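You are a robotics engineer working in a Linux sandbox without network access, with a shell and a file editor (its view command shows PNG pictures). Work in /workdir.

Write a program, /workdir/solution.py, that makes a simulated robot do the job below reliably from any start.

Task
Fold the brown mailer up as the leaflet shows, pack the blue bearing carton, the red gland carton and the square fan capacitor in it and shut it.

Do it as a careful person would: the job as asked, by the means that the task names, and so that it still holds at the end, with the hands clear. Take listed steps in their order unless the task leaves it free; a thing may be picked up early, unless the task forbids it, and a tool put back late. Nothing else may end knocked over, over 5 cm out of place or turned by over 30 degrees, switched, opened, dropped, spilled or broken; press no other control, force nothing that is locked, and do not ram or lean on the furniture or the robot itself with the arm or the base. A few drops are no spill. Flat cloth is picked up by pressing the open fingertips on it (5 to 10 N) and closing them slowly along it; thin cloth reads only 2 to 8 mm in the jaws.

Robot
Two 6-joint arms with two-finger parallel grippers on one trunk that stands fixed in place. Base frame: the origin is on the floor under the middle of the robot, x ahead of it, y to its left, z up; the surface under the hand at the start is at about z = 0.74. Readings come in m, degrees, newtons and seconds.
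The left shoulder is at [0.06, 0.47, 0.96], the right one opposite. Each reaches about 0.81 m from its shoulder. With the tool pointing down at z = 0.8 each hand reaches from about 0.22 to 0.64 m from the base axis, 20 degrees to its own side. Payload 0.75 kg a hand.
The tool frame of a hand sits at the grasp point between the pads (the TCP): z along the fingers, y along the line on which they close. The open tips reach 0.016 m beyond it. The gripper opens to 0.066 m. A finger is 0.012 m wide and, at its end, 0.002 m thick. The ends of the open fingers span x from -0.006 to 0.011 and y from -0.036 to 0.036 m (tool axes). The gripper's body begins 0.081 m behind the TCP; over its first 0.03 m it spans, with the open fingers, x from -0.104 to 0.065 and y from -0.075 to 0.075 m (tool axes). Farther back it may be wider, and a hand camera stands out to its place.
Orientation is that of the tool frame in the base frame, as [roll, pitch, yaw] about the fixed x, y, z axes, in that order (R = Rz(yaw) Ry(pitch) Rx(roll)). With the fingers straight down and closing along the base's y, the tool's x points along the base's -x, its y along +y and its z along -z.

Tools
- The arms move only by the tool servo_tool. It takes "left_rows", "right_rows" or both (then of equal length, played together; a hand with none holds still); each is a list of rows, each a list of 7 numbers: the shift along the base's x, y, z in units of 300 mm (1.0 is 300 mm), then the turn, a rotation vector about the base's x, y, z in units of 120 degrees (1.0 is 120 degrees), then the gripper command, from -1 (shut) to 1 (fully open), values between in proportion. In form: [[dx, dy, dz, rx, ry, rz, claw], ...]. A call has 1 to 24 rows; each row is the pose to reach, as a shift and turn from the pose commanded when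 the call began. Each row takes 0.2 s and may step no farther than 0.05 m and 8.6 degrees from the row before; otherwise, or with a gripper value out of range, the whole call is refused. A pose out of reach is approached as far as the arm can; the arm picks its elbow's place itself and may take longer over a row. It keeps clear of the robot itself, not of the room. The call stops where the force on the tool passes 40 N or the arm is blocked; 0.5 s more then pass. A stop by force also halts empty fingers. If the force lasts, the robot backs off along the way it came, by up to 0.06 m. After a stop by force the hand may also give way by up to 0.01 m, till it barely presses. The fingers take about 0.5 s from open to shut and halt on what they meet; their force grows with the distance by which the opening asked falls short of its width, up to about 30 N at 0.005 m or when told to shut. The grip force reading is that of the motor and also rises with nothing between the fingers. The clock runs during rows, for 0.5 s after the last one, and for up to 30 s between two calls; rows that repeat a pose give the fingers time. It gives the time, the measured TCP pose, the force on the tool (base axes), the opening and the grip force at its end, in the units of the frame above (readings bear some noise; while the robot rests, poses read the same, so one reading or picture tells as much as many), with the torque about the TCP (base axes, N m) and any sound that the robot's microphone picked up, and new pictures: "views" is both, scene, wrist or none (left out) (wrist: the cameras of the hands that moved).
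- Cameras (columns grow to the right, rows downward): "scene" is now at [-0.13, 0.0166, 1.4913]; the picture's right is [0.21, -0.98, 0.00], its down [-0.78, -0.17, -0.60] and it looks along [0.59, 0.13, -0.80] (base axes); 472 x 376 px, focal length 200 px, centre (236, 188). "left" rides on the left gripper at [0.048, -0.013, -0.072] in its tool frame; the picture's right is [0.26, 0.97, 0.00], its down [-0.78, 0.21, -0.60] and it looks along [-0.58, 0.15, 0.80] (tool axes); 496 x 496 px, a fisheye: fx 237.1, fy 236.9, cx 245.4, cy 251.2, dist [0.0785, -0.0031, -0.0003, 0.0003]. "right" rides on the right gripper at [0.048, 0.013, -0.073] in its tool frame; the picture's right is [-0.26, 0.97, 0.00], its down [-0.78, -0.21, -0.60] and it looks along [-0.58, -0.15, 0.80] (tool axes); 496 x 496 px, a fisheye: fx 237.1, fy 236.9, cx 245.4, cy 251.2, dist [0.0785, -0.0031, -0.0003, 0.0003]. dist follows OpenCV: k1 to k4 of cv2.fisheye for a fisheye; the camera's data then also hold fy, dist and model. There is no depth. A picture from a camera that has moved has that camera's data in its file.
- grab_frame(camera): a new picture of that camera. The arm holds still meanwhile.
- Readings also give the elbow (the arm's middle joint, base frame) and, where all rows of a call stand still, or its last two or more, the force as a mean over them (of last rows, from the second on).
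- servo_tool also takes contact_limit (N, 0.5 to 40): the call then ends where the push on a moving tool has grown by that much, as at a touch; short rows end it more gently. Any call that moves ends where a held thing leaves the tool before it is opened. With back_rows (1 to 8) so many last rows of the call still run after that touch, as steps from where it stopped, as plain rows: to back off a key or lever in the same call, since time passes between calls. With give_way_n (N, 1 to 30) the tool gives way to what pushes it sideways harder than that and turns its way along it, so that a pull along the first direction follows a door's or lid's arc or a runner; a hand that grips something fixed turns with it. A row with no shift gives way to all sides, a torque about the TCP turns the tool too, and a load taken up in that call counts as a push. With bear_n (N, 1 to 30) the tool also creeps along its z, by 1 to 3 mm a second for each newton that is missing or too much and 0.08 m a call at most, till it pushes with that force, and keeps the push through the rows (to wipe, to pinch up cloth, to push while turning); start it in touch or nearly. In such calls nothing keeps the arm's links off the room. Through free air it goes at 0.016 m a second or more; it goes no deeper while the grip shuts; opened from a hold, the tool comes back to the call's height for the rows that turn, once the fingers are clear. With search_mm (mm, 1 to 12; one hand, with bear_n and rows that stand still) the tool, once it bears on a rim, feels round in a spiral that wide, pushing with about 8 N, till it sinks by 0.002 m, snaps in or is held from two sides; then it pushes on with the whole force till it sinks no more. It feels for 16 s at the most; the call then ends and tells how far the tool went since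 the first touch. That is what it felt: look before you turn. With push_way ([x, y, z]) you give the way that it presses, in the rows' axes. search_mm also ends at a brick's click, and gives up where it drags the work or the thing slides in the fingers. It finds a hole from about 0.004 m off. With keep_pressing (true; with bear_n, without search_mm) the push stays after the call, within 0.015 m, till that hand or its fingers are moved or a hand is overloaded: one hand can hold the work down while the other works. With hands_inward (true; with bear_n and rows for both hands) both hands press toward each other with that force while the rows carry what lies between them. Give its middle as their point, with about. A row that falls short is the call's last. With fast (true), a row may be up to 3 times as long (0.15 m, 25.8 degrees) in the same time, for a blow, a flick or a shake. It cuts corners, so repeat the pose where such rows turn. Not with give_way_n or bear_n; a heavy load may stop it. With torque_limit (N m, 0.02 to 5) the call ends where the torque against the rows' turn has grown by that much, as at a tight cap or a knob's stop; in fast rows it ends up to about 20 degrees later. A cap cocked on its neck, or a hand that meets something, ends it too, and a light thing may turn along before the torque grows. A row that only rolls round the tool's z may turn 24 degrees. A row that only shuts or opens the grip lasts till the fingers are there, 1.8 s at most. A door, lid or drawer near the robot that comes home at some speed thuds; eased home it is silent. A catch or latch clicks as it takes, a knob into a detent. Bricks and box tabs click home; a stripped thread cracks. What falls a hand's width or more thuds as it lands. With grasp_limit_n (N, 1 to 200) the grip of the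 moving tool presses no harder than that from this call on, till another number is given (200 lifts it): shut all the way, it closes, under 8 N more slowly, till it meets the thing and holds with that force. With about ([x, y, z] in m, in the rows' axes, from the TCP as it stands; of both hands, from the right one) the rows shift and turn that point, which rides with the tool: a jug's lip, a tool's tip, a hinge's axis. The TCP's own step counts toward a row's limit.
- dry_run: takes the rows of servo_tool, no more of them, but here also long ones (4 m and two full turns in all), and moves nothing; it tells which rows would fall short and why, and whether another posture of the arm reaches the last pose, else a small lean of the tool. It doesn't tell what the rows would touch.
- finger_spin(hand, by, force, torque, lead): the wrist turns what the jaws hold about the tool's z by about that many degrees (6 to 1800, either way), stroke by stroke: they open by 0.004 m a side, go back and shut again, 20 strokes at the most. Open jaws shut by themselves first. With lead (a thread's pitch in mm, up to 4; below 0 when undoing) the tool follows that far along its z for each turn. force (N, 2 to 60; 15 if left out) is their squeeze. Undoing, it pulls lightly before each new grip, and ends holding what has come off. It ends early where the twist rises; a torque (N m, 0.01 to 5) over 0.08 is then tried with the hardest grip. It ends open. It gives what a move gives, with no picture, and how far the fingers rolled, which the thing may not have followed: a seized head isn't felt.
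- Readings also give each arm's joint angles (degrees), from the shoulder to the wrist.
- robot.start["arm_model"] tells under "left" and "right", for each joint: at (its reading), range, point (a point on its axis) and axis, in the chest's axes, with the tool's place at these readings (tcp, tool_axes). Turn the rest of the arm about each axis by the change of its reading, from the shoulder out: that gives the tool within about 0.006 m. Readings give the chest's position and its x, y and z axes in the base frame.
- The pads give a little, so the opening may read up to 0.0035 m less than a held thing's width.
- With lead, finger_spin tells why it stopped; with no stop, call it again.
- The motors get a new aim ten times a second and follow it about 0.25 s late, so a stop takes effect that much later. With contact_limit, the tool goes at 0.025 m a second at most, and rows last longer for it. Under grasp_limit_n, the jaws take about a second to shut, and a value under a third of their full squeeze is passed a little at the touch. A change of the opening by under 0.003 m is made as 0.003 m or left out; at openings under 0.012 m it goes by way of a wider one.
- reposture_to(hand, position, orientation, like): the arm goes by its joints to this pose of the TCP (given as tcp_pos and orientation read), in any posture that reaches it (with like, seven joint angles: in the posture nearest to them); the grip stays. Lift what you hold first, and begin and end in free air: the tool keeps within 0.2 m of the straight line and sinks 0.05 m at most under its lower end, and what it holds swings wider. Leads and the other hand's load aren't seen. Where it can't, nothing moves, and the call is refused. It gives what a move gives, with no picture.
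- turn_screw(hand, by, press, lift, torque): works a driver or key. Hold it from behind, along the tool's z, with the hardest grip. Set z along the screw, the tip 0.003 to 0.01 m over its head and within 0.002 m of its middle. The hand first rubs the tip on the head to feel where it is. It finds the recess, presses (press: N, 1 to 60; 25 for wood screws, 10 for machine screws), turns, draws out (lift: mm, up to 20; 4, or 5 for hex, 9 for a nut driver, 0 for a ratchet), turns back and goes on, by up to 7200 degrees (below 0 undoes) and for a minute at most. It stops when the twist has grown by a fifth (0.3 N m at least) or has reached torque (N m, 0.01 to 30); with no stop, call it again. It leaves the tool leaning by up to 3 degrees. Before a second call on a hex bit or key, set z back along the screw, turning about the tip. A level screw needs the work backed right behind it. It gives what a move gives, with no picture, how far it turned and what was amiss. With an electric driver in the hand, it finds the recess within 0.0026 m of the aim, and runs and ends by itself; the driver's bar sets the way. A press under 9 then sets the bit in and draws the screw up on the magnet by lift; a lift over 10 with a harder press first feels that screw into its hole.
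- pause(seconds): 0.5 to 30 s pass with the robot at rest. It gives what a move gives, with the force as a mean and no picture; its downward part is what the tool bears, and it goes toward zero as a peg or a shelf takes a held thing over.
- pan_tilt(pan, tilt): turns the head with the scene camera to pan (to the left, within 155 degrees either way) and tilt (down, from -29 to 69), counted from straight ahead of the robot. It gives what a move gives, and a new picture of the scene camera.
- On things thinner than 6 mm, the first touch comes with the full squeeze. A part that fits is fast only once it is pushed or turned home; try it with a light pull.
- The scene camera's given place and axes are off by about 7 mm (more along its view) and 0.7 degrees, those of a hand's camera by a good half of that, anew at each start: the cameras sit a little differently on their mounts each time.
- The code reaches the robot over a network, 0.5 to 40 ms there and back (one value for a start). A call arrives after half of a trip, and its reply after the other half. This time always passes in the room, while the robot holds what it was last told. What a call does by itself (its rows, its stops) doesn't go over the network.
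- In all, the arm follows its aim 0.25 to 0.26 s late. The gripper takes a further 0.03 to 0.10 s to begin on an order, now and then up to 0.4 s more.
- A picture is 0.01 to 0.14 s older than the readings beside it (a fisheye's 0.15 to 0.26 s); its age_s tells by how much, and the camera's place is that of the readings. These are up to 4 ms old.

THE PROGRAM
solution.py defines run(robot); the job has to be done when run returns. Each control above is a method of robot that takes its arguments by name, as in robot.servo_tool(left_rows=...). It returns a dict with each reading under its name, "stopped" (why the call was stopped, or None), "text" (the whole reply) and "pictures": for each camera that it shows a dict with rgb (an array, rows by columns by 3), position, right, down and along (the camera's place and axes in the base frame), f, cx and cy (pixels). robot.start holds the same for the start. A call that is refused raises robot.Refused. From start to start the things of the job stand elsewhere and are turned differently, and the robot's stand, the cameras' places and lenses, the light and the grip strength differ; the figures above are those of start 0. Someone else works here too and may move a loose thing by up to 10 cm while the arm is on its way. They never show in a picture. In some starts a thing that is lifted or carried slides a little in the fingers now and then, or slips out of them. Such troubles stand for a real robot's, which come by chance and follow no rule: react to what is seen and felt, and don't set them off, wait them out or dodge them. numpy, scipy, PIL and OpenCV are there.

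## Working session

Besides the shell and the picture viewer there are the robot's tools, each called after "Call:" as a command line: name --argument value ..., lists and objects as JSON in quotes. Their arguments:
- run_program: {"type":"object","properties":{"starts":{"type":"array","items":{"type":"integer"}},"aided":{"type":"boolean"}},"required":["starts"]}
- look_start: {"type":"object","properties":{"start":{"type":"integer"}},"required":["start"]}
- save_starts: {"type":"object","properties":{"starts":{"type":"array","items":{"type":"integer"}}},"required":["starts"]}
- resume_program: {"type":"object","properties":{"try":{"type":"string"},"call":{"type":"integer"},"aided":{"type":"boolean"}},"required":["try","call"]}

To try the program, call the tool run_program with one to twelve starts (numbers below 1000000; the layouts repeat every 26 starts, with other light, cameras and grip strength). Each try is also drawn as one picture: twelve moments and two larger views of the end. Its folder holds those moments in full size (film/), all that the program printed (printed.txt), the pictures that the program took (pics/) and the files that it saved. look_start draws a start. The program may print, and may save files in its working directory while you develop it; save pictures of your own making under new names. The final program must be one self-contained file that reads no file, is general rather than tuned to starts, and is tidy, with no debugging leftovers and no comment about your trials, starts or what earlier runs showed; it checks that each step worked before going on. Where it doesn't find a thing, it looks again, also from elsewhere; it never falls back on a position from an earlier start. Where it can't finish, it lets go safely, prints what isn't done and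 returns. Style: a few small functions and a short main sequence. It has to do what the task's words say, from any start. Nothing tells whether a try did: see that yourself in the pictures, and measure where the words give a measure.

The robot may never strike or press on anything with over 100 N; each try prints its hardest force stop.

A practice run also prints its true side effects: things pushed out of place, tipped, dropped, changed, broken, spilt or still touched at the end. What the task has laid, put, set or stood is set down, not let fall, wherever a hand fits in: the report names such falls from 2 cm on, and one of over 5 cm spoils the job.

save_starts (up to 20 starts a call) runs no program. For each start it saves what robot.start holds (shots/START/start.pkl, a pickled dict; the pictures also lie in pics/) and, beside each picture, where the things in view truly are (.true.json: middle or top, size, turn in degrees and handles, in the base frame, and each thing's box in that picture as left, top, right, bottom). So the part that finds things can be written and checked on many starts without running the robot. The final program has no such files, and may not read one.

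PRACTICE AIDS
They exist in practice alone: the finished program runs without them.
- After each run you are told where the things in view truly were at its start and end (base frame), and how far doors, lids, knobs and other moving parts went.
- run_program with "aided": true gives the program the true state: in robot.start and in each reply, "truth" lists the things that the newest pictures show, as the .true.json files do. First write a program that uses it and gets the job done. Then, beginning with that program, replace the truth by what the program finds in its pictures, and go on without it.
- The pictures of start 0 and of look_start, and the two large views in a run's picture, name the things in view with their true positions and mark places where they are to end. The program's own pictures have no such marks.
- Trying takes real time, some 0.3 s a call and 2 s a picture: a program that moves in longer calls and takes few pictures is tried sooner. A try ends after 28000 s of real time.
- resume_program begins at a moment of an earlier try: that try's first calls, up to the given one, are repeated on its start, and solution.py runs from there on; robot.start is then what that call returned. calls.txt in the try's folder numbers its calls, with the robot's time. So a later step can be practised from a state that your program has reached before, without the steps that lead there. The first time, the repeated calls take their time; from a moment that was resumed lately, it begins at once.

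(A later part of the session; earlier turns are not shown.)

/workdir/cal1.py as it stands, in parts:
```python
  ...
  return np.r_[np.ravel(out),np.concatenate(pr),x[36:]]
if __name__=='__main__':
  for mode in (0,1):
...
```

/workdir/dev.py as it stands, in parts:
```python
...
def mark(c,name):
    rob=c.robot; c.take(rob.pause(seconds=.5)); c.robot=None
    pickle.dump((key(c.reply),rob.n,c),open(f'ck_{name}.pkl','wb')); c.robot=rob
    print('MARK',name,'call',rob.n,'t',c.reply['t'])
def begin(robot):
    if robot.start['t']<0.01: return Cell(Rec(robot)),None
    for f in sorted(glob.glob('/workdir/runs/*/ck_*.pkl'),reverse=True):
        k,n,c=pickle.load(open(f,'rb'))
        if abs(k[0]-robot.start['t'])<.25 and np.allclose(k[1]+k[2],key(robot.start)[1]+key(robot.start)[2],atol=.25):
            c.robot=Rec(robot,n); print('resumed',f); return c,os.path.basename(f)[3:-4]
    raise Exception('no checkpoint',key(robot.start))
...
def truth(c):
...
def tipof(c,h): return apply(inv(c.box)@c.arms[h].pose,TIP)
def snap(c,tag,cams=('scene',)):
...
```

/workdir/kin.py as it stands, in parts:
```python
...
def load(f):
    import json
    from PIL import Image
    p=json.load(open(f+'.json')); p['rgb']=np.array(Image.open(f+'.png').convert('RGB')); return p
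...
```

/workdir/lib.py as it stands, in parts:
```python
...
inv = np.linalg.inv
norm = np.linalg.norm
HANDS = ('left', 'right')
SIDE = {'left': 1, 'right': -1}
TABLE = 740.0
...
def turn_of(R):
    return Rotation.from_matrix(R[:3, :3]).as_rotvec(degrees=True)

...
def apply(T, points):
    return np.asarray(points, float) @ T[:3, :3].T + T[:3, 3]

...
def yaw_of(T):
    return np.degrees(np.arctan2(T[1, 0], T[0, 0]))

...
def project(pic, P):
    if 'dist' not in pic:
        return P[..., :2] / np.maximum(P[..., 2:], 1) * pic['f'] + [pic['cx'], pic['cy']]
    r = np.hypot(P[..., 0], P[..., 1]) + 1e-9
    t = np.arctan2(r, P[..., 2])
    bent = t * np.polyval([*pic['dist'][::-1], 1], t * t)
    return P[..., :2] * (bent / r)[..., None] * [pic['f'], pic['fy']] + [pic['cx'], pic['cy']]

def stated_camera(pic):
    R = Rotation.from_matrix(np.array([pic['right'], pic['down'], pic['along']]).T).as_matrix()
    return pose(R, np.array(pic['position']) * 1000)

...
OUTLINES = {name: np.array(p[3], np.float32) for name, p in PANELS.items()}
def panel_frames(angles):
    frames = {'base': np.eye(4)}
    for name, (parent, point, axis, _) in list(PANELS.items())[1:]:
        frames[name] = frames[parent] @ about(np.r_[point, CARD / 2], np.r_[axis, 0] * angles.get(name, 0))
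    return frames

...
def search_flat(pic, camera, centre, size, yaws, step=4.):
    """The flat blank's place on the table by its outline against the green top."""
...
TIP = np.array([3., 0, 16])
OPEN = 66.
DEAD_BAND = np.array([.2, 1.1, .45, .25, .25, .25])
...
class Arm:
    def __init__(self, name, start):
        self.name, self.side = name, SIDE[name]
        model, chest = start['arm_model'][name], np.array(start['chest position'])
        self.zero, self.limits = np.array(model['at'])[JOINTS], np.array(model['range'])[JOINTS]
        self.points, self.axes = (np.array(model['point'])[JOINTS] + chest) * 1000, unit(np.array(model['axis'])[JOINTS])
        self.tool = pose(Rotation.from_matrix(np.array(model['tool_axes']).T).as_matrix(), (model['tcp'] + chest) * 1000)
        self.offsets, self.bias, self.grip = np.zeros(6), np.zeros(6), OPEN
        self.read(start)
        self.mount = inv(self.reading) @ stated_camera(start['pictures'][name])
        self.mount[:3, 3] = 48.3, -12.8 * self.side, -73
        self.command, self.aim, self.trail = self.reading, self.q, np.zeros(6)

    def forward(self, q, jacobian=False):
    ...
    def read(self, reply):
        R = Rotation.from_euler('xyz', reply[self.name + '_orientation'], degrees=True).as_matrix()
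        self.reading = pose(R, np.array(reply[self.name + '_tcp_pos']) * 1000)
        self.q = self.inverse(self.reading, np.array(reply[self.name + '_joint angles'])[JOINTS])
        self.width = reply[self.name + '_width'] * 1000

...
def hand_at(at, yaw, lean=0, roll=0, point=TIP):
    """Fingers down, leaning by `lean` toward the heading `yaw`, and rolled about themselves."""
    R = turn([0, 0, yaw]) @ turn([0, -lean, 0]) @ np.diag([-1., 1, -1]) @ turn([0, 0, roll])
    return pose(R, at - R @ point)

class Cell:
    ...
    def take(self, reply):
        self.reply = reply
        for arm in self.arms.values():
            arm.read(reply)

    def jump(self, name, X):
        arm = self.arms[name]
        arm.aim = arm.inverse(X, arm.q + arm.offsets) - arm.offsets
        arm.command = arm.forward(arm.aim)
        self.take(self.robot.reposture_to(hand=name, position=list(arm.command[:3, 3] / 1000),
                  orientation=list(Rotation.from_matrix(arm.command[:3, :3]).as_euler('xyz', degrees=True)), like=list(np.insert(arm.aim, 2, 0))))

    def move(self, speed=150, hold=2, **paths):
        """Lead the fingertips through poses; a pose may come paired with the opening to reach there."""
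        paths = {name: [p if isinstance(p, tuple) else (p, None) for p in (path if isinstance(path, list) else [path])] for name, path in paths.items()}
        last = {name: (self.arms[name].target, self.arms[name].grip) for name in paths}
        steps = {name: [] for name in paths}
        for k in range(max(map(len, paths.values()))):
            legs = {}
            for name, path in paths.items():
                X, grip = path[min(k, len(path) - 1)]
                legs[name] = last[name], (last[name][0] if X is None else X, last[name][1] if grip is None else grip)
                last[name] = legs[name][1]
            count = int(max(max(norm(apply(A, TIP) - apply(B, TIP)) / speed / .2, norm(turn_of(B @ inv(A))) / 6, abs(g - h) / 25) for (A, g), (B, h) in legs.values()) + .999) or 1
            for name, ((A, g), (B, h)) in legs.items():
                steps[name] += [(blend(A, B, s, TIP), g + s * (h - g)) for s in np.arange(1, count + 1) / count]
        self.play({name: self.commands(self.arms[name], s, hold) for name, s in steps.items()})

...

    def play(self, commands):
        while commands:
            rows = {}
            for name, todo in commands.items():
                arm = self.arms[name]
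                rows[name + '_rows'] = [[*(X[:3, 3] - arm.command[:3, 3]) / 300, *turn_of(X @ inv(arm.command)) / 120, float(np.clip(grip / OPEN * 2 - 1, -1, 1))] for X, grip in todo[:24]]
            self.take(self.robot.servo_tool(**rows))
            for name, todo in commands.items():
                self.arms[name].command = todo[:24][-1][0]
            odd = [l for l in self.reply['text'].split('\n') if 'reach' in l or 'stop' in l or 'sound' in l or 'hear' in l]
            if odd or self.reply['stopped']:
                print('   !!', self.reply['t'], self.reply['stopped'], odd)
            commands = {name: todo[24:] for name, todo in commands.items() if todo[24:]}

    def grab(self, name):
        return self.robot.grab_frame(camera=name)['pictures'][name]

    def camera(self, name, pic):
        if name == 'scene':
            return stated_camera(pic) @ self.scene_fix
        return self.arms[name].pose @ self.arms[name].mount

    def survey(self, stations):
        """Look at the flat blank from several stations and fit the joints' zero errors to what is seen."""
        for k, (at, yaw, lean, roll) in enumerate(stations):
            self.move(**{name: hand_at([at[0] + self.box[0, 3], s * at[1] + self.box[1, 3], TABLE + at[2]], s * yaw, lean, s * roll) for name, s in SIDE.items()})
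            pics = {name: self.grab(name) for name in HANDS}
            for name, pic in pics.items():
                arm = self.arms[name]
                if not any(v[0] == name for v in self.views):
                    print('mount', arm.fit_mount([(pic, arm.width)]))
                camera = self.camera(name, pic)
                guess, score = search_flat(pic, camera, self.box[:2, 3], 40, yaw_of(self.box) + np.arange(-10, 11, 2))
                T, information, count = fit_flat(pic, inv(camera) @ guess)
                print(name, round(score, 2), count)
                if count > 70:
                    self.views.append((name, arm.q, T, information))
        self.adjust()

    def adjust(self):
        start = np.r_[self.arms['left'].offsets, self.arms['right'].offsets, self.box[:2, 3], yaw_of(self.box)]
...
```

```bash
cd /workdir; cut -c1-330 runs/006_start12/printed.txt | head -40; python3 - <<'E'
from dev import *
np.set_printoptions(precision=2)
arms,log=pickle.load(open('runs/006_start12/lag.pkl','rb'))
for h in HANDS:
    E=np.array([l[h][5] for l in log]); print(h,E.mean(0),E.std(0))
    for l in log[:12]: a,q,tr,_,_,e=l[h]; print(a.round(),tr,q-a,e)
E
```

```text
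[342. -10. 740.] 7.0 0.5864861
mount [-0.2 -0.  -0.2 -3.9  0.5  6.2]
left 0.24 220
mount [-0.2 -0.4 -0.3 -2.9  3.1  6.3]
right 0.46 219
left 0.16 203
right 0.41 218
left 0.2 236
right 0.46 238
left 0.13 187
right 0.34 195
left 0.15 109
right 0.32 131
left 0.14 212
right 0.38 222
adjust [  0.6  -0.1   0.3  -1.1  -2.7  -3.   -0.2   0.2  -0.5   0.   -0.3  -2.4 351.2 -17.8   5.2] 0.6661021100836311
MARK cal call 21 t 20.4
   !! 23.2 None ["left hand out of reach, approached as far as the arm can: row 8 (row 8: the arm can't take that pose from this posture; short by 0.007 m and 4.0 degrees)"]
   !! 27.9 None ["left hand out of reach, approached as far as the arm can: row 1 (row 1: the arm can't take that pose from this posture; short by 0.023 m and 5.0 degrees)"]
   !! 33.2 None ["left hand out of reach, approached as far as the arm can: row 1 (row 1: the arm can't take that pose from this posture; short by 0.007 m and 4.0 degrees)"]
   !! 38.2 None ["left hand out of reach, approached as far as the arm can: row 1 (row 1: the arm can't take that pose from this posture; short by 0.011 m and 6.0 degrees)"]
   !! 42.5 None ["left hand out of reach, approached as far as the arm can: row 2 (row 2: the arm can't take that pose from this posture; short by 0.005 m and 0.0 degrees)"]
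   !! 47.8 stopped in row 24 (left hand): the force on the tool passed its limit at 40 N (the readings are from after the stop); the commanded pose is now the measured one ['stops so far: 1, the hardest at 40 N', 'stopped in row 24 (left hand): the force on the tool passed its limit at 40 N (the readings are from after the stop)
   !! 48.6 None ['stops so far: 1, the hardest at 40 N']
   !! 49.7 None ['stops so far: 1, the hardest at 40 N']
   !! 51.3 None ['stops so far: 1, the hardest at 40 N']
   !! 53.0 None ['stops so far: 1, the hardest at 40 N']
   !! 55.6 None ['stops so far: 1, the hardest at 40 N']
   !! 56.8 None ['stops so far: 1, the hardest at 40 N']
   !! 58.1 None ['stops so far: 1, the hardest at 40 N']
   !! 59.1 None ['left hand out of reach, approached as far as the arm can: row 2 (row 2: joint 4 at its end (1 is at the shoulder); short by 0.006 m and 2.0 degrees)', 'stops so far: 1, the hardest at 40 N']
   !! 63.5 None ['stops so far: 1, the hardest at 40 N']
   !! 64.6 None ['stops so far: 1, the hardest at 40 N']
   !! 65.8 None ['stops so far: 1, the hardest at 40 N']
   !! 67.4 None ['stops so far: 1, the hardest at 40 N']
   !! 69.9 None ['stops so far: 1, the hardest at 40 N']
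   !! 71.1 None ['stops so far: 1, the hardest at 40 N']
   !! 72.4 None ['stops so far: 1, the hardest at 40 N']
   !! 74.4 None ['stops so far: 1, the hardest at 40 N']
   !! 76.2 None ["left hand out of reach, approached as far as the arm can: row 5 (row 5: the arm can't take that pose from this posture; short by 0.011 m and 5.0 degrees)", 'stops so far: 1, the hardest at 40 N']
left [ 71.87 -52.16 -14.32] [37.73 50.13 24.63]
[  44.   23.  121. -107.    5.   95.] [ 1.  1.  1. -1. -1.  1.] [ -0.36   1.07  -0.72  65.45  -1.55 -62.65] [-4.38 -0.83 -8.52]
[  45.   23.  122. -114.    6.  102.] [ 1.   -0.39  1.   -1.    1.    1.  ] [ -0.4    1.21  -0.82  57.67  -2.22 -54.95] [-5.29 -1.12 -9.68]
[  44.   23.  122. -127.    5.  114.] [-1. -1.  1. -1. -1.  1.] [ -0.26   0.61  -0.54  67.23  -3.11 -64.83] [-6.81 -3.51 -5.59]
[  42.   25.  120. -144.    5.  130.] [-1.  1. -1. -1. -1.  1.] [ -0.43   0.74  -0.33  80.89  -4.08 -78.55] [-6.82 -4.42 -5.93]
[  33.   27.  104. -148.  -34.  163.] [-1.  1. -1.  1. -1.  1.] [   8.78   -1.47   15.42   89.54   34.64 -116.  ] [ -4.34 -11.8  -22.11]
[  33.   27.  104. -148.  -34.  163.] [-1.    1.   -1.    0.38 -1.   -1.  ] [   8.64   -1.32   15.58   85.09   34.6  -112.5 ] [ -4.59 -11.6  -23.88]
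[  31.   28.  103. -148.  -36.  162.] [-1.  1. -1. -1. -1. -1.] [   8.29   -1.8    16.68   81.92   34.84 -109.66] [ -4.91 -10.94 -23.86]
[  32.   24.  108. -147.  -34.  161.] [ 1. -1.  1.  1.  1. -1.] [   9.     -1.6    14.88   77.38   33.7  -104.25] [ -3.74 -14.2  -19.7 ]
[  45.   25.  106. -168.  -35.  155.] [ 1.  1. -1. -1. -1. -1.] [ -4.24  -2.31  16.95  98.47  34.9  -98.75] [ 44.21  24.12 -10.67]
[  45.   25.  105. -168.  -36.  155.] [ 0.21  1.   -1.   -1.   -1.   -0.34] [ -4.19  -2.44  17.62  99.29  35.38 -99.13] [ 42.29  25.39 -12.31]
[  44.   24.  107. -168.  -35.  154.] [-1. -1.  1.  1.  1. -1.] [ -4.62  -4.09  16.99  98.24  33.93 -97.83] [47.77 22.32  3.58]
[  45.   21.  112. -168.  -33.  154.] [ 1. -1.  1.  1.  1.  1.] [  -4.79   -4.21   16.18  101.2    32.49 -100.68] [47.88 21.23  5.96]
right [ -1.88 -21.4   -1.87] [26.37 14.92 21.51]
[ 22.  20. 113.  50.  49. -17.] [-1.   -0.84 -1.    1.    1.    1.  ] [-0.19  1.01  0.05  0.05  0.11  0.37] [-1.68 -1.82 -7.26]
[ 22.  20. 113.  50.  48. -17.] [-1.   -1.    1.    1.   -0.09 -1.  ] [-0.17  1.01  0.39 -0.21 -0.01 -0.09] [-3.66 -3.23 -9.22]
[ 21.  21. 112.  50.  50. -17.] [-1.   1.  -1.  -1.   1.   0.8] [-0.15  1.29  0.09 -0.68  0.06  0.49] [ -3.13  -3.57 -10.71]
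[ 21.  18. 115.  50.  49. -18.] [-1. -1.  1.  1. -1. -1.] [ 0.    0.95  0.37 -0.16 -0.26  0.15] [-3.28 -2.09 -8.62]
[ 33.   3. 123.  23.  33.   8.] [ 1. -1.  1. -1. -1.  1.] [-10.26  13.63  -5.94  25.54  13.03 -24.36] [  9.77   3.77 -40.55]
[ 33.   3. 123.  22.  34.   9.] [ 1. -1. -1. -1.  1.  1.] [-10.08  13.46  -5.83  25.57  12.8  -23.98] [  9.06   4.46 -40.41]
[ 34.   2. 124.  22.  34.  10.] [ 1.   -1.    1.   -1.   -0.35  1.  ] [-10.43  13.52  -5.23  26.52  12.33 -25.51] [  8.53   3.62 -41.67]
[ 30.   3. 124.  24.  34.   4.] [-1.  1.  1.  1.  1. -1.] [ -9.96  14.66  -6.22  22.95  13.89 -21.61] [  5.1    2.09 -45.92]
[ 43.   3. 140.  10.   9. -32.] [ 1.  1.  1. -1. -1. -1.] [-21.95  14.04 -21.9   35.9   37.12   9.59] [60.01 -4.29  8.78]
[ 43.   2. 141.   9.  10. -31.] [ 1.   -1.    1.   -1.   -0.65  1.  ] [-22.07  12.   -21.79  37.11  37.     8.54] [64.02 -0.89 23.61]
[ 44.   2. 142.  10.   8. -31.] [ 1.   -0.93  1.    1.   -1.   -1.  ] [-22.34  12.01 -22.02  37.48  37.89   7.73] [64.04  0.82 24.31]
[ 39.   1. 140.  17.  13. -43.] [-1. -1. -1.  1.  1. -1.] [-20.19  13.35 -24.03  27.1   37.64  21.15] [65.72  2.34 28.12]
```

```bash
cd /workdir
python3 - <<'E'
s=open('lib.py').read()
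a=s.index("    def play(self, commands):"); b=s.index("    def grab(self, name):")
s=s[:a]+'''    def play(self, commands):
        while commands:
            rows = {}
            for name, todo in commands.items():
                arm = self.arms[name]
                rows[name + '_rows'] = [[*(X[:3, 3] - arm.command[:3, 3]) / 300, *turn_of(X @ inv(arm.command)) / 120, float(np.clip(grip / OPEN * 2 - 1, -1, 1))] for X, grip in todo[:24]]
            self.take(self.robot.servo_tool(**rows))
            odd = [l[:170] for l in self.reply['text'].split('\\n') if 'reach' in l or 'stopped' in l or 'sound' in l or 'hear' in l]
            if odd:
                print('   !!', self.reply['t'], odd)
            if self.reply['stopped'] or 'out of reach' in self.reply['text']:
                for name in commands:
                    arm = self.arms[name]
                    arm.command = arm.reading if self.reply['stopped'] else arm.forward(arm.q + arm.bias + arm.trail * DEAD_BAND)
                    arm.aim = arm.q
                return False
            for name, todo in commands.items():
                self.arms[name].command = todo[:24][-1][0]
            commands = {name: todo[24:] for name, todo in commands.items() if todo[24:]}
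        return True

    def go(self, speed=150, within=1.5, **paths):
        """Move through free air, and make up for what the soft joints fall short."""
        done = self.move(speed, **paths)
        goals = {name: self.arms[name].target for name in paths}
        for _ in range(3):
            for name in goals if done else ():
                arm = self.arms[name]
                if hasattr(self, 'lags'):
                    self.lags.append((name, arm.aim, arm.q, arm.trail, arm.bias))
                arm.bias = arm.bias + np.clip(arm.aim - arm.q, -1, 1) * .8 * (abs(arm.trail) > .9)
            goals = {name: X for name, X in goals.items() if norm(apply(X, TIP) - apply(self.arms[name].pose, TIP)) > within}
            if not done or not goals:
                break
            for name in goals:
                self.arms[name].aim = self.arms[name].q
            done = self.move(**goals)
        return done

'''+s[b:]
s=s.replace("        self.play({name: self.commands(","        return self.play({name: self.commands(")
s=s.replace("self.offsets, self.bias, self.grip = np.zeros(6), np.zeros(6), OPEN","self.offsets, self.bias, self.grip = np.zeros(6), np.array([0, -1., 0, 0, 0, 0]), OPEN")
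s=s.replace("arm.command = arm.forward(arm.aim)\n","arm.command = arm.forward(arm.aim + arm.bias)\n")
s=s.replace("            self.move(**{name: hand_at([at[0]","            self.go(within=30, **{name: hand_at([at[0]")
open('lib.py','w').write(s)
E
cat > solution.py <<'E'
import sys; sys.path.insert(0,'/workdir')
from dev import *
def fin(w,s): return TIP+[0,s*(w/2+2),0]
def run(robot):
    c,at=begin(robot); c.lags=[]
    pic=robot.start['pictures']['scene']
    c.box,sc=search_flat(pic,stated_camera(pic),[330,30],220,np.arange(-50,51,3)); print(c.box[:3,3],yaw_of(c.box),sc)
    for h,s in SIDE.items(): c.jump(h,hand_at([c.box[0,3]+40,c.box[1,3]+s*160,TABLE+170],-40*s,-10))
    c.survey([([50,150,160],-30,-15,0),([-10,150,105],-60,0,0),([100,170,100],-100,0,0),([10,140,80],-100,45,0),([70,150,80],-10,-15,0),([40,130,80],-80,10,-60)])
    mark(c,'cal')
    B=c.box
    c.go(right=(B@hand_at([0,-20,40],90,10),0),left=B@hand_at([0,250,60],-90,20,-90))
    c.go(left=B@hand_at([0,250,20],-90,58,-90,fin(66,1)),right=B@hand_at([0,-20,12],90,10))
    print(tipof(c,'right'),apply(inv(B)@c.arms['left'].pose,fin(66,1)),c.arms['left'].q)
    mark(c,'pre')
    for z in (6,3,1,-1,-4,-8):
        c.move(speed=30,left=B@hand_at([0,245,max(z,-2)],-90,58,-90,fin(66,1)),right=B@hand_at([0,-20,z],90,10))
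        print(z,tipof(c,'right'),c.reply['right_mean force'],apply(inv(B)@c.arms['left'].pose,fin(66,1)),c.reply['left_mean force'])
    for v,z in ((235,-2),(230,-2),(225,-2),(220,-2),(215,-2),(215,3),(215,8),(213,15),(208,25),(200,35),(185,50)):
        c.move(speed=30,left=B@hand_at([0,v,z],-90,58,-90,fin(66,1)))
        print(v,z,apply(inv(B)@c.arms['left'].pose,fin(66,1)),c.reply['left_mean force'])
        snap(c,'a',('left',))
    pickle.dump(c.lags,open('lags.pkl','wb'))
    for l in c.lags: print(l[0],l[1].round(),l[3],(l[1]-l[2]+l[4]))
E
cat > show.py <<'E'
import sys,glob,pickle,numpy as np,cv2
from PIL import Image
from lib import *
def wire(im,pic,cam,box,ang,k):
    F=panel_frames(ang)
    for n,q in OUTLINES.items():
        for a,b in zip(q,np.roll(q,-1,0)):
            Q=np.c_[np.linspace(a,b,8),np.full(8,1.5)]
            cv2.polylines(im,[(((project(pic,apply(inv(cam)@box@F[n],Q))+.5)*k-.5)*16).astype(np.int32)],False,(255,0,255),1,cv2.LINE_AA,4)
def show(run,sel=None,cols=4,size=400,cams=None,out='v/a.png'):
    ims=[]
    for f in sorted(glob.glob(f'runs/{run}*/snap_*.pkl')):
        n=int(f.split('snap_')[1][:3])
        if sel and n not in sel: continue
        pics,box,arms,T,ang=pickle.load(open(f,'rb'))
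        for cam,(pic,C) in pics.items():
            if cams and cam not in cams: continue
            im=pic['rgb']
            if cam=='scene':
                x,y=project(pic,apply(inv(C)@box,[30,0,40])).astype(int); r=int(pic['f']*.3)
                im=cv2.copyMakeBorder(im,200,200,200,200,0)[y-r+200:y+r+200,x-r+200:x+r+200]
            else: im=im[::-1,::-1]
            im=cv2.resize(np.ascontiguousarray(im),(size,size),interpolation=cv2.INTER_CUBIC if im.shape[0]<size else cv2.INTER_AREA)
            cv2.putText(im,f.split('snap_')[1][:-4]+' '+cam[0],(2,12),0,.45,(255,255,0)); ims.append(im)
    ims+=[np.zeros_like(ims[0])]*(-len(ims)%cols)
    Image.fromarray(np.vstack([np.hstack(ims[i:i+cols]) for i in range(0,len(ims),cols)])).save(out)
if __name__=='__main__':
    a=sys.argv+[None]*5
    show(a[1],eval(a[2]) if a[2] else None,int(a[3] or 4),int(a[4] or 400),a[5])
E
```

```text
(no output)
```

Call:
run_program --starts '[12]' --aided true

```text
start 12: the program crashed; ended at 42 s after 37 calls; force stops 1, the hardest at 42 N; side effects: spares box is still touched; picture: runs/007_start12/film.png
truly, at the start (base frame, m): brown mailer middle [0.346, -0.017, 0.741], turned -84.0 degrees; blue bearing carton middle [0.673, 0.179, 0.748], turned -92.0 degrees; brown mailer inside top [0.35, -0.017, 0.743], turned -84.0 degrees; red gland carton middle [0.477, 0.211, 0.749], turned 100.0 degrees; square fan capacitor middle [0.595, -0.32, 0.748], turned 16.0 degrees; brown mailer right outer wall middle [0.358, -0.146, 0.741], turned to -0.0 degrees (shut 90.0, open 0.0); brown mailer right front ear middle [0.271, -0.145, 0.741], turned to -0.0 degrees (shut 90.0, open 0.0); brown mailer right wall top middle [0.362, -0.181, 0.741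], turned to 0.0 degrees (shut 90.0, open 0.0); brown mailer right inner wall middle [0.365, -0.215, 0.741], turned to 0.0 degrees (shut 90.0, open 0.0); brown mailer right back ear middle [0.443, -0.128, 0.741], turned to 0.0 degrees (shut 90.0, open 0.0); brown mailer front wall middle [0.258, -0.026, 0.741], turned to -0.0 degrees (shut 90.0, open 0.0); brown mailer back wall middle [0.433, -0.009, 0.741], turned to -0.0 degrees (shut 90.0, open 0.0); brown mailer left outer wall middle [0.333, 0.112, 0.741], turned to -0.0 degrees (shut 90.0, open 0.0); brown mailer left wall top middle [0.33, 0.147, 0.741], turned to 0.0 degrees (shut 90.0, open 0.0); brown mailer left inner wall middle [0.326, 0.181, 0.741], turned to 0.0 degrees (shut 90.0, open 0.0); brown mailer right lid wing middle [0.53, -0.11, 0.741], turned to 0.0 degrees (shut 90.0, open 0.0)
truly, at the end (base frame, m): brown mailer middle [0.346, -0.015, 0.741], turned -85.0 degrees; blue bearing carton middle [0.673, 0.179, 0.748], turned -92.0 degrees; brown mailer inside top [0.35, -0.015, 0.743], turned -85.0 degrees; red gland carton middle [0.477, 0.211, 0.749], turned 100.0 degrees; square fan capacitor middle [0.595, -0.32, 0.748], turned 16.0 degrees; brown mailer left inner wall middle [0.327, 0.183, 0.742], turned to -0.0 degrees (shut 90.0, open 0.0); brown mailer left wall top middle [0.331, 0.149, 0.742], turned to -0.0 degrees (shut 90.0, open 0.0); brown mailer back wall middle [0.434, -0.007, 0.741], turned to 0.0 degrees (shut 90.0, open 0.0); brown mailer front wall middle [0.259, -0.024, 0.742], turned to 0.0 degrees (shut 90.0, open 0.0); brown mailer left outer wall middle [0.334, 0.114, 0.741], turned to 0.0 degrees (shut 90.0, open 0.0); brown mailer right outer wall middle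 [0.359, -0.145, 0.742], turned to 0.0 degrees (shut 90.0, open 0.0); brown mailer right back ear middle [0.444, -0.126, 0.742], turned to 0.0 degrees (shut 90.0, open 0.0); brown mailer right front ear middle [0.272, -0.143, 0.742], turned to 0.0 degrees (shut 90.0, open 0.0); brown mailer left back ear middle [0.421, 0.112, 0.742], turned to 0.0 degrees (shut 90.0, open 0.0); brown mailer left front ear middle [0.249, 0.096, 0.742], turned to 0.0 degrees (shut 90.0, open 0.0); brown mailer right wall top middle [0.362, -0.179, 0.742], turned to -0.0 degrees (shut 90.0, open 0.0)
truly, parts that move: brown mailer right outer wall turns from 90 (shut) to 0 (open) degrees: -0 at the start, -0 to -0 on the way, 0 at the end; brown mailer right front ear turns from 90 (shut) to 0 (open) degrees: -0 at the start, -0 to -0 on the way, 0 at the end; brown mailer right wall top turns from 90 (shut) to 0 (open) degrees: 0 at the start, 0 to 0 on the way, -0 at the end; brown mailer right inner wall turns from 90 (shut) to 0 (open) degrees: 0 at the start, 0 to 0 on the way, 0 at the end; brown mailer right back ear turns from 90 (shut) to 0 (open) degrees: 0 at the start, 0 to 0 on the way, 0 at the end; brown mailer front wall turns from 90 (shut) to 0 (open) degrees: -0 at the start, -0 to -0 on the way, 0 at the end; brown mailer back wall turns from 90 (shut) to 0 (open) degrees: -0 at the start, -0 to -0 on the way, 0 at the end; brown mailer left outer wall turns from 90 (shut) to 0 (open) degrees: -0 at the start, -0 to -0 on the way, 0 at the end
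[342. -10. 740.] 7.0 0.5864861
mount [-0.2  0.1 -0.2 -4.   0.7  6.1]
left 0.23 211
mount [-0.2 -0.5 -0.3 -2.9  3.1  6.3]
right 0.46 212
left 0.17 206
right 0.42 218
left 0.21 249
right 0.47 234
left 0.16 208
right 0.3 199
left 0.17 134
right 0.33 144
left 0.15 65
right 0.34 164
adjust [  0.6  -0.1   0.3  -1.1  -2.7  -3.   -0.2   0.2  -0.4   0.   -0.3  -2.5 351.1 -17.7   5.2] 0.7034934438907772
MARK cal call 21 t 20.5
[  0.9 -19.8  12.7] [ -1.  250.6  19.4] [ 15.7  28.5 137.5 103.4  56.4 -70.8]
MARK pre call 28 t 32.1
6 [  3.6 -16.7   8.6] [-0.09, -1.03, 4.19] [  0.4 243.    8.1] [-6.67, 3.03, 7.69]
3 [  3.6 -16.4   6.3] [0.29, -0.81, 4.01] [ -0.2 243.    4.9] [-6.43, 2.37, 7.83]
1 [  2.9 -17.    4.2] [-1.97, -2.46, 4.71] [ -0.3 242.9   2.9] [-6.46, 2.67, 7.82]
-1 [  3.4 -16.6   3.2] [0.32, -0.45, 6.04] [ -0.1 242.8   0. ] [-6.86, 2.81, 8.11]
-4 [  3.7 -16.2   3. ] [-1.63, -3.32, 10.13] [  0.2 242.7  -0.3] [-9.39, 6.0, 13.22]
-8 [  4.4 -15.4   3. ] [-3.66, -6.96, 15.03] [  0.4 242.6  -0.3] [-8.78, 6.06, 12.36]
235 -2 [  0.8 242.1  -0.9] [-15.02, 27.21, 23.11]
a L [  1.7 223.6  28.8] 64.4 R [  4.9 -15.2   2.8] 0.0 box=([0.346, -0.015, 0.741], 5.0, 0)
   !! 41.7 ['stopped in row 2 (left hand): the force on the tool passed its limit at 42 N (the readings are from after the stop); the commanded pose is now the measured one']
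Traceback (most recent call last):
  File "solution.py", line 21, in run
    print(v,z,apply(inv(B)@c.arms['left'].pose,fin(66,1)),c.reply['left_mean force'])
                                                          ~~~~~~~^^^^^^^^^^^^^^^^^^^
KeyError: 'left_mean force'
```

```bash
cd /workdir
cat > solution.py <<'E'
import sys; sys.path.insert(0,'/workdir')
from dev import *
def fin(w,s): return TIP+[0,s*(w/2+2),0]
def run(robot):
    c,at=begin(robot); B=c.box
    for l in c.lags: print(l[0],l[1].round(),l[3],(l[1]-l[2]+l[4]))
    P=lambda v,z:B@hand_at([0,v,z],-90,58,-90,fin(66,1))
    now=lambda:apply(inv(B)@c.arms['left'].pose,fin(66,1))
    c.move(speed=30,right=B@hand_at([0,-20,-4],90,10))
    c.go(speed=30,within=.5,left=P(236,5)); print(now())
    c.go(speed=20,within=.5,left=P(236,1)); print(now())
    for v,z in ((233,.7),(230,.7),(228,.7),(226,.7),(224,1),(224,4),(224,8),(222,15),(218,25),(208,38),(190,52)):
        c.move(speed=20,left=P(v,z))
        print(v,z,now(),c.reply.get('left_mean force'))
        snap(c,'a',('left',))
E
```

```text
(no output)
```

Call:
resume_program --try "007_start12" --call 28 --aided true

```text
start 12: the program ran to its end; ended at 59 s after 31 calls; force stops 0; side effects: spares box is still touched; spares box left inner is still touched; picture: runs/008_start12/film.png
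truly, at the start (base frame, m): brown mailer middle [0.346, -0.017, 0.741], turned -84.0 degrees; blue bearing carton middle [0.673, 0.179, 0.748], turned -92.0 degrees; brown mailer inside top [0.35, -0.017, 0.743], turned -84.0 degrees; red gland carton middle [0.477, 0.211, 0.749], turned 100.0 degrees; square fan capacitor middle [0.595, -0.32, 0.748], turned 16.0 degrees; brown mailer right outer wall middle [0.358, -0.146, 0.741], turned to -0.0 degrees (shut 90.0, open 0.0); brown mailer right front ear middle [0.271, -0.145, 0.741], turned to -0.0 degrees (shut 90.0, open 0.0); brown mailer right wall top middle [0.362, -0.181, 0.741], turned to 0.0 degrees (shut 90.0, open 0.0); brown mailer right inner wall middle [0.365, -0.215, 0.741], turned to 0.0 degrees (shut 90.0, open 0.0); brown mailer right back ear middle [0.443, -0.128, 0.741], turned to 0.0 degrees (shut 90.0, open 0.0); brown mailer front wall middle [0.258, -0.026, 0.741], turned to -0.0 degrees (shut 90.0, open 0.0); brown mailer back wall middle [0.433, -0.009, 0.741], turned to -0.0 degrees (shut 90.0, open 0.0); brown mailer left outer wall middle [0.333, 0.112, 0.741], turned to -0.0 degrees (shut 90.0, open 0.0); brown mailer left wall top middle [0.33, 0.147, 0.741], turned to 0.0 degrees (shut 90.0, open 0.0); brown mailer left inner wall middle [0.326, 0.181, 0.741], turned to 0.0 degrees (shut 90.0, open 0.0); brown mailer right lid wing middle [0.53, -0.11, 0.741], turned to 0.0 degrees (shut 90.0, open 0.0)
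truly, at the end (base frame, m): brown mailer middle [0.348, -0.023, 0.741], turned -84.0 degrees; blue bearing carton middle [0.673, 0.179, 0.748], turned -92.0 degrees; brown mailer inside top [0.352, -0.022, 0.743], turned -84.0 degrees; red gland carton middle [0.477, 0.211, 0.749], turned 100.0 degrees; square fan capacitor middle [0.595, -0.32, 0.748], turned 16.0 degrees; brown mailer left inner wall middle [0.33, 0.159, 0.77], turned to 53.7 degrees (shut 90.0, open 0.0); brown mailer back wall middle [0.436, -0.014, 0.741], turned to 0.0 degrees (shut 90.0, open 0.0); brown mailer front wall middle [0.261, -0.031, 0.742], turned to 0.1 degrees (shut 90.0, open 0.0); brown mailer left wall top middle [0.332, 0.141, 0.742], turned to 8.5 degrees (shut 90.0, open 0.0); brown mailer left outer wall middle [0.335, 0.107, 0.741], turned to -0.1 degrees (shut 90.0, open 0.0); brown mailer right outer wall middle [0.361, -0.152, 0.742], turned to 0.0 degrees (shut 90.0, open 0.0); brown mailer right back ear middle [0.446, -0.133, 0.741], turned to 0.0 degrees (shut 90.0, open 0.0); brown mailer right front ear middle [0.274, -0.151, 0.742], turned to 0.0 degrees (shut 90.0, open 0.0); brown mailer left back ear middle [0.422, 0.105, 0.742], turned to 0.0 degrees (shut 90.0, open 0.0); brown mailer left front ear middle [0.25, 0.088, 0.742], turned to 0.0 degrees (shut 90.0, open 0.0); brown mailer right wall top middle [0.364, -0.187, 0.742], turned to -0.0 degrees (shut 90.0, open 0.0)
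truly, parts that move: brown mailer right outer wall turns from 90 (shut) to 0 (open) degrees: -0 at the start, -0 to -0 on the way, 0 at the end; brown mailer right front ear turns from 90 (shut) to 0 (open) degrees: -0 at the start, -0 to -0 on the way, 0 at the end; brown mailer right wall top turns from 90 (shut) to 0 (open) degrees: 0 at the start, 0 to 0 on the way, -0 at the end; brown mailer right inner wall turns from 90 (shut) to 0 (open) degrees: 0 at the start, 0 to 0 on the way, 0 at the end; brown mailer right back ear turns from 90 (shut) to 0 (open) degrees: 0 at the start, 0 to 0 on the way, 0 at the end; brown mailer front wall turns from 90 (shut) to 0 (open) degrees: -0 at the start, -0 to 0.1 on the way, 0.1 at the end; brown mailer back wall turns from 90 (shut) to 0 (open) degrees: -0 at the start, -0 to -0 on the way, 0 at the end; brown mailer left outer wall turns from 90 (shut) to 0 (open) degrees: -0 at the start, -0.1 to 0.3 on the way, -0.1 at the end
 -1.] [-0.  -1.5 -0.2  0.3 -0.3 -0.3]
left [ 31.  13. 128.  34.  33.  12.] [-1. -1.  1.  1. -1. -1.] [ 0.1 -1.1  0.   0.1 -0.1  0.1]
right [ 54.  40.  81.   8.  52. -44.] [ 1.  -1.   0.3  1.   0.  -1. ] [-0.2 -1.6 -0.  -0.1 -0.3  0. ]
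left [ 31.  13. 128.  34.  33.  12.] [ 1.   0.9  1.   0.6 -0.   0.6] [ 0.1 -1.  -0.2 -0.1 -0.1 -0.1]
right [ 54.  40.  81.   8.  52. -44.] [-0.6 -1.   1.  -1.  -0.7  1. ] [-0.  -1.7 -0.2  0.1 -0.2  0.2]
left [ 16.  29. 137. 103.  57. -71.] [-1.  1.  1.  1.  1. -1.] [ 0.1 -1.2 -0.3 -0.2  0.1  0.1]
right [ 54.  43.  82.   9.  48. -45.] [ 0.7  1.   1.   1.  -1.  -1. ] [-0.1 -1.3 -0.8 -0.   0.6  0.1]
left [ 16.  29. 137. 103.  57. -71.] [-1.  -0.5  0.1 -1.   1.  -0.4] [ 0.  -1.1 -0.4 -0.   0.2 -0. ]
right [ 54.  43.  82.   9.  48. -45.] [ 1.   1.  -1.  -0.1  1.  -1. ] [-0.1 -1.5 -0.1  0.  -0.2  0. ]
[ -1.8 236.6   3.8]
[ -1.7 236.6   0.6]
233 0.7 [ -0.3 232.3   1.4] [-6.08, 3.07, 3.28]
a L [ -0.2 213.8  31.1] 66.1 R [  4.  -15.1   3. ] 0.0 box=([0.346, -0.017, 0.741], 6.0, 0)
230 0.7 [ -0.8 230.6   0.1] [-6.13, 5.94, 8.45]
a L [ -0.6 212.   29.7] 65.8 R [  4.  -15.2   3. ] 0.0 box=([0.346, -0.017, 0.741], 6.0, 0)
228 0.7 [ -0.2 230.1  -0.1] [-8.47, 9.32, 12.63]
a L [  0.2 211.4  29.5] 65.5 R [  4.1 -15.4   2.9] 0.0 box=([0.346, -0.017, 0.741], 6.0, 0)
226 0.7 [  0.7 229.8   0.1] [-8.18, 11.65, 13.34]
a L [  1.  211.1  29.7] 65.5 R [  4.2 -15.5   2.9] 0.0 box=([0.346, -0.017, 0.741], 6.0, 0)
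224 1 [  2.2 229.8   0.1] [-7.74, 13.22, 12.89]
a L [  2.7 211.   29.7] 65.8 R [  4.3 -16.2   3. ] 0.0 box=([0.346, -0.017, 0.741], 6.0, 0)
224 4 [ -0.5 229.5   0.3] [5.81, 5.09, -10.68]
a L [ -0.1 210.5  29.7] 66.1 R [  4.3 -16.3   3. ] 0.0 box=([0.346, -0.018, 0.741], 6.0, 0)
224 8 [ -0.8 229.5   3.6] [7.48, 3.4, -12.28]
a L [ -0.5 210.6  33.1] 66.1 R [  4.3 -16.3   3. ] 0.0 box=([0.346, -0.018, 0.741], 6.0, 0)
222 15 [ -1.2 228.3  11.1] [6.55, 6.04, -11.38]
a L [ -0.9 209.4  40.5] 66.1 R [  4.2 -16.4   3. ] 0.0 box=([0.346, -0.018, 0.741], 6.0, 0) Linner=4.6 Ltop=4.5
218 25 [ -0.8 223.7  21.7] [5.55, 8.11, -9.43]
a L [ -0.4 204.7  51.1] 66.1 R [  4.9 -16.8   3.1] 0.0 box=([0.347, -0.019, 0.741], 6.0, 0) Linner=9.5 Ltop=9.1
208 38 [  0.3 213.4  35.8] [-5.26, 11.3, -5.08]
a L [  0.5 194.5  65.3] 66.1 R [  5.5 -17.8   3.2] 0.0 box=([0.348, -0.022, 0.741], 6.0, 0) Linner=18.3 Ltop=14.7
190 52 [  0.6 191.2  55.7] [-4.17, 8.67, -0.37]
a L [  0.5 172.6  85.4] 65.5 R [  5.6 -18.    3.1] 0.0 box=([0.348, -0.023, 0.741], 6.0, 0) Linner=53.7 Ltop=8.5
```

```bash
cd /workdir; cat > solution.py <<'E'
import sys; sys.path.insert(0,'/workdir')
from dev import *
def fin(w,s): return TIP+[0,s*(w/2+2),0]
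def run(robot):
    c,at=begin(robot); B=c.box
    P=lambda v,z:B@hand_at([0,v,z],-90,58,-90,fin(66,1))
    now=lambda:apply(inv(B)@c.arms['left'].pose,fin(66,1))
    c.move(speed=30,right=B@hand_at([0,-20,-6],90,10))
    c.go(speed=30,within=.5,left=P(236,5))
    c.go(speed=20,within=.5,left=P(236,1))
    c.move(speed=20,left=[P(v,z) for v,z in ((233,.7),(226,.7),(226,8),(224,15),(220,25),(212,38))])
    snap(c,'held',('left',))
    c.move(speed=40,left=P(240,38)); snap(c,'free',('left',))
    c.robot.pause(seconds=10); snap(c,'free10',('left',))
    mark(c,'l1')
    Q=lambda v,z:B@hand_at([0,v,z],-90,50)
    c.move(left=P(250,50)); c.move(left=(Q(250,50),0))
    c.go(left=Q(245,5)); c.move(speed=30,left=[Q(215,4)]);  snap(c,'under',('left',))
    for v,z in ((195,25),(178,35),(160,40),(135,38),(120,20),(115,8)):
        c.move(speed=60,left=[Q(200,25),Q(175,40),Q(v,z)] if v<160 else Q(v,z)); snap(c,'held',('left','scene'))
        c.move(speed=60,left=[Q(165,50),Q(235,30)] if v<160 else Q(235,z)); snap(c,'free',('left',))
        c.robot.pause(seconds=10); snap(c,'free10',('left',))
        c.move(speed=60,left=Q(230,8))
    mark(c,'l2')
E
```

```text
(no output)
```

Call:
resume_program --try "007_start12" --call 28 --aided true

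```text
start 12: the program ran to its end; ended at 178 s after 73 calls; force stops 1, the hardest at 51 N; side effects: spares box is still touched; picture: runs/009_start12/film.png
truly, at the start (base frame, m): brown mailer middle [0.346, -0.017, 0.741], turned -84.0 degrees; blue bearing carton middle [0.673, 0.179, 0.748], turned -92.0 degrees; brown mailer inside top [0.35, -0.017, 0.743], turned -84.0 degrees; red gland carton middle [0.477, 0.211, 0.749], turned 100.0 degrees; square fan capacitor middle [0.595, -0.32, 0.748], turned 16.0 degrees; brown mailer right outer wall middle [0.358, -0.146, 0.741], turned to -0.0 degrees (shut 90.0, open 0.0); brown mailer right front ear middle [0.271, -0.145, 0.741], turned to -0.0 degrees (shut 90.0, open 0.0); brown mailer right wall top middle [0.362, -0.181, 0.741], turned to 0.0 degrees (shut 90.0, open 0.0); brown mailer right inner wall middle [0.365, -0.215, 0.741], turned to 0.0 degrees (shut 90.0, open 0.0); brown mailer right back ear middle [0.443, -0.128, 0.741], turned to 0.0 degrees (shut 90.0, open 0.0); brown mailer front wall middle [0.258, -0.026, 0.741], turned to -0.0 degrees (shut 90.0, open 0.0); brown mailer back wall middle [0.433, -0.009, 0.741], turned to -0.0 degrees (shut 90.0, open 0.0); brown mailer left outer wall middle [0.333, 0.112, 0.741], turned to -0.0 degrees (shut 90.0, open 0.0); brown mailer left wall top middle [0.33, 0.147, 0.741], turned to 0.0 degrees (shut 90.0, open 0.0); brown mailer left inner wall middle [0.326, 0.181, 0.741], turned to 0.0 degrees (shut 90.0, open 0.0); brown mailer right lid wing middle [0.53, -0.11, 0.741], turned to 0.0 degrees (shut 90.0, open 0.0)
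truly, at the end (base frame, m): brown mailer middle [0.348, -0.019, 0.741], turned -85.0 degrees; blue bearing carton middle [0.673, 0.179, 0.748], turned -92.0 degrees; brown mailer inside top [0.352, -0.018, 0.743], turned -85.0 degrees; red gland carton middle [0.477, 0.211, 0.749], turned 100.0 degrees; square fan capacitor middle [0.595, -0.32, 0.748], turned 16.0 degrees; brown mailer left inner wall middle [0.329, 0.179, 0.743], turned to 3.9 degrees (shut 90.0, open 0.0); brown mailer left wall top middle [0.332, 0.145, 0.742], turned to -0.3 degrees (shut 90.0, open 0.0); brown mailer back wall middle [0.435, -0.01, 0.741], turned to -0.0 degrees (shut 90.0, open 0.0); brown mailer front wall middle [0.26, -0.027, 0.742], turned to 0.1 degrees (shut 90.0, open 0.0); brown mailer left outer wall middle [0.335, 0.111, 0.742], turned to 0.0 degrees (shut 90.0, open 0.0); brown mailer right outer wall middle [0.36, -0.148, 0.742], turned to 0.1 degrees (shut 90.0, open 0.0); brown mailer right back ear middle [0.445, -0.13, 0.742], turned to 0.0 degrees (shut 90.0, open 0.0); brown mailer right front ear middle [0.273, -0.146, 0.742], turned to -0.0 degrees (shut 90.0, open 0.0); brown mailer left back ear middle [0.422, 0.109, 0.741], turned to 0.0 degrees (shut 90.0, open 0.0); brown mailer left front ear middle [0.25, 0.092, 0.742], turned to -0.0 degrees (shut 90.0, open 0.0); brown mailer right wall top middle [0.363, -0.183, 0.742], turned to -0.0 degrees (shut 90.0, open 0.0)
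truly, parts that move: brown mailer right outer wall turns from 90 (shut) to 0 (open) degrees: -0 at the start, -0 to 0.1 on the way, 0.1 at the end; brown mailer right front ear turns from 90 (shut) to 0 (open) degrees: -0 at the start, -0 to -0 on the way, -0 at the end; brown mailer right wall top turns from 90 (shut) to 0 (open) degrees: 0 at the start, 0 to 0 on the way, -0 at the end; brown mailer right inner wall turns from 90 (shut) to 0 (open) degrees: 0 at the start, 0 to 0 on the way, 0 at the end; brown mailer right back ear turns from 90 (shut) to 0 (open) degrees: 0 at the start, 0 to 0 on the way, 0 at the end; brown mailer front wall turns from 90 (shut) to 0 (open) degrees: -0 at the start, -0 to 0.1 on the way, 0.1 at the end; brown mailer back wall turns from 90 (shut) to 0 (open) degrees: -0 at the start, -0 to -0 on the way, -0 at the end; brown mailer left outer wall turns from 90 (shut) to 0 (open) degrees: -0 at the start, -0 to -0 on the way, 0 at the end
([0.347, -0.019, 0.741], 5.0, 0) Linner=18.6 Ltop=14.8
free L [ -1.8 221.9  67.6] 66.1 R [  5.1 -15.6   2.9] 0.0 box=([0.347, -0.019, 0.741], 5.0, 0) Linner=3.9
free10 L [ -1.8 221.9  67.6] 66.1 R [  5.1 -15.6   2.9] 0.0 box=([0.347, -0.019, 0.741], 5.0, 0) Linner=3.9
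MARK l1 call 44 t 60.7
   !! 71.9 ['stopped in row 4 (left hand): the force on the tool passed its limit at 51 N (the readings are from after the stop); the commanded pose is now the measured one']
under L [ -1.1 241.5   4.6] 1.0 R [  5.1 -15.2   2.9] 0.0 box=([0.347, -0.019, 0.741], 5.0, 0) Linner=3.9
held L [  3.7 192.9  29. ] 0.0 R [  5.3 -15.1   3.4] 0.0 box=([0.348, -0.019, 0.741], 5.0, 0) Linner=3.9
free L [  4.1 233.9  30.3] 0.0 R [  5.4 -15.1   3.4] 0.0 box=([0.348, -0.019, 0.741], 5.0, 0) Linner=3.9
free10 L [  4.1 233.9  30.3] 0.0 R [  5.4 -15.1   3.4] 0.0 box=([0.348, -0.019, 0.741], 5.0, 0) Linner=3.9
held L [  3.2 176.8  40.9] 0.0 R [  5.7 -15.1   3.5] 0.0 box=([0.348, -0.019, 0.741], 5.0, 0) Linner=3.9
free L [  4.8 233.2  39.7] 0.0 R [  5.7 -15.1   3.5] 0.0 box=([0.348, -0.019, 0.741], 5.0, 0) Linner=3.9
free10 L [  4.8 233.2  39.7] 0.0 R [  5.7 -15.1   3.5] 0.0 box=([0.348, -0.019, 0.741], 5.0, 0) Linner=3.9
held L [  2.2 157.9  43.2] 0.0 R [  5.8 -15.1   3.4] 0.0 box=([0.348, -0.019, 0.741], 5.0, 0) Linner=3.9
free L [  3.3 232.2  44.9] 0.0 R [  5.8 -15.1   3.4] 0.0 box=([0.348, -0.019, 0.741], 5.0, 0) Linner=3.9
free10 L [  3.3 232.2  44.9] 0.0 R [  5.8 -15.1   3.4] 0.0 box=([0.348, -0.019, 0.741], 5.0, 0) Linner=3.9
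held L [  2.4 133.2  40.1] 0.0 R [  5.8 -15.1   3.4] 0.0 box=([0.348, -0.019, 0.741], 5.0, 0) Linner=3.9
free L [  3.1 233.9  33.2] 0.0 R [  5.8 -15.1   3.4] 0.0 box=([0.348, -0.019, 0.741], 5.0, 0) Linner=3.9
free10 L [  3.1 233.9  33.2] 0.0 R [  5.8 -15.1   3.4] 0.0 box=([0.348, -0.019, 0.741], 5.0, 0) Linner=3.9
held L [  1.5 119.5  22.5] 0.0 R [  5.8 -15.1   3.4] 0.0 box=([0.348, -0.019, 0.741], 5.0, 0) Linner=3.9
free L [  2.8 234.6  32. ] 0.0 R [  5.8 -15.1   3.4] 0.0 box=([0.348, -0.019, 0.741], 5.0, 0) Linner=3.9
free10 L [  2.8 234.6  32. ] 0.0 R [  5.8 -15.1   3.4] 0.0 box=([0.348, -0.019, 0.741], 5.0, 0) Linner=3.9
held L [  2.8 114.2   8.5] 0.0 R [  5.8 -15.1   3.4] 0.0 box=([0.348, -0.019, 0.741], 5.0, 0) Linner=3.9
free L [  2.5 233.7  32.6] 0.0 R [  5.8 -15.1   3.4] 0.0 box=([0.348, -0.019, 0.741], 5.0, 0) Linner=3.9
free10 L [  2.5 233.7  32.6] 0.0 R [  5.8 -15.1   3.4] 0.0 box=([0.348, -0.019, 0.741], 5.0, 0) Linner=3.9
MARK l2 call 101 t 177.5
```

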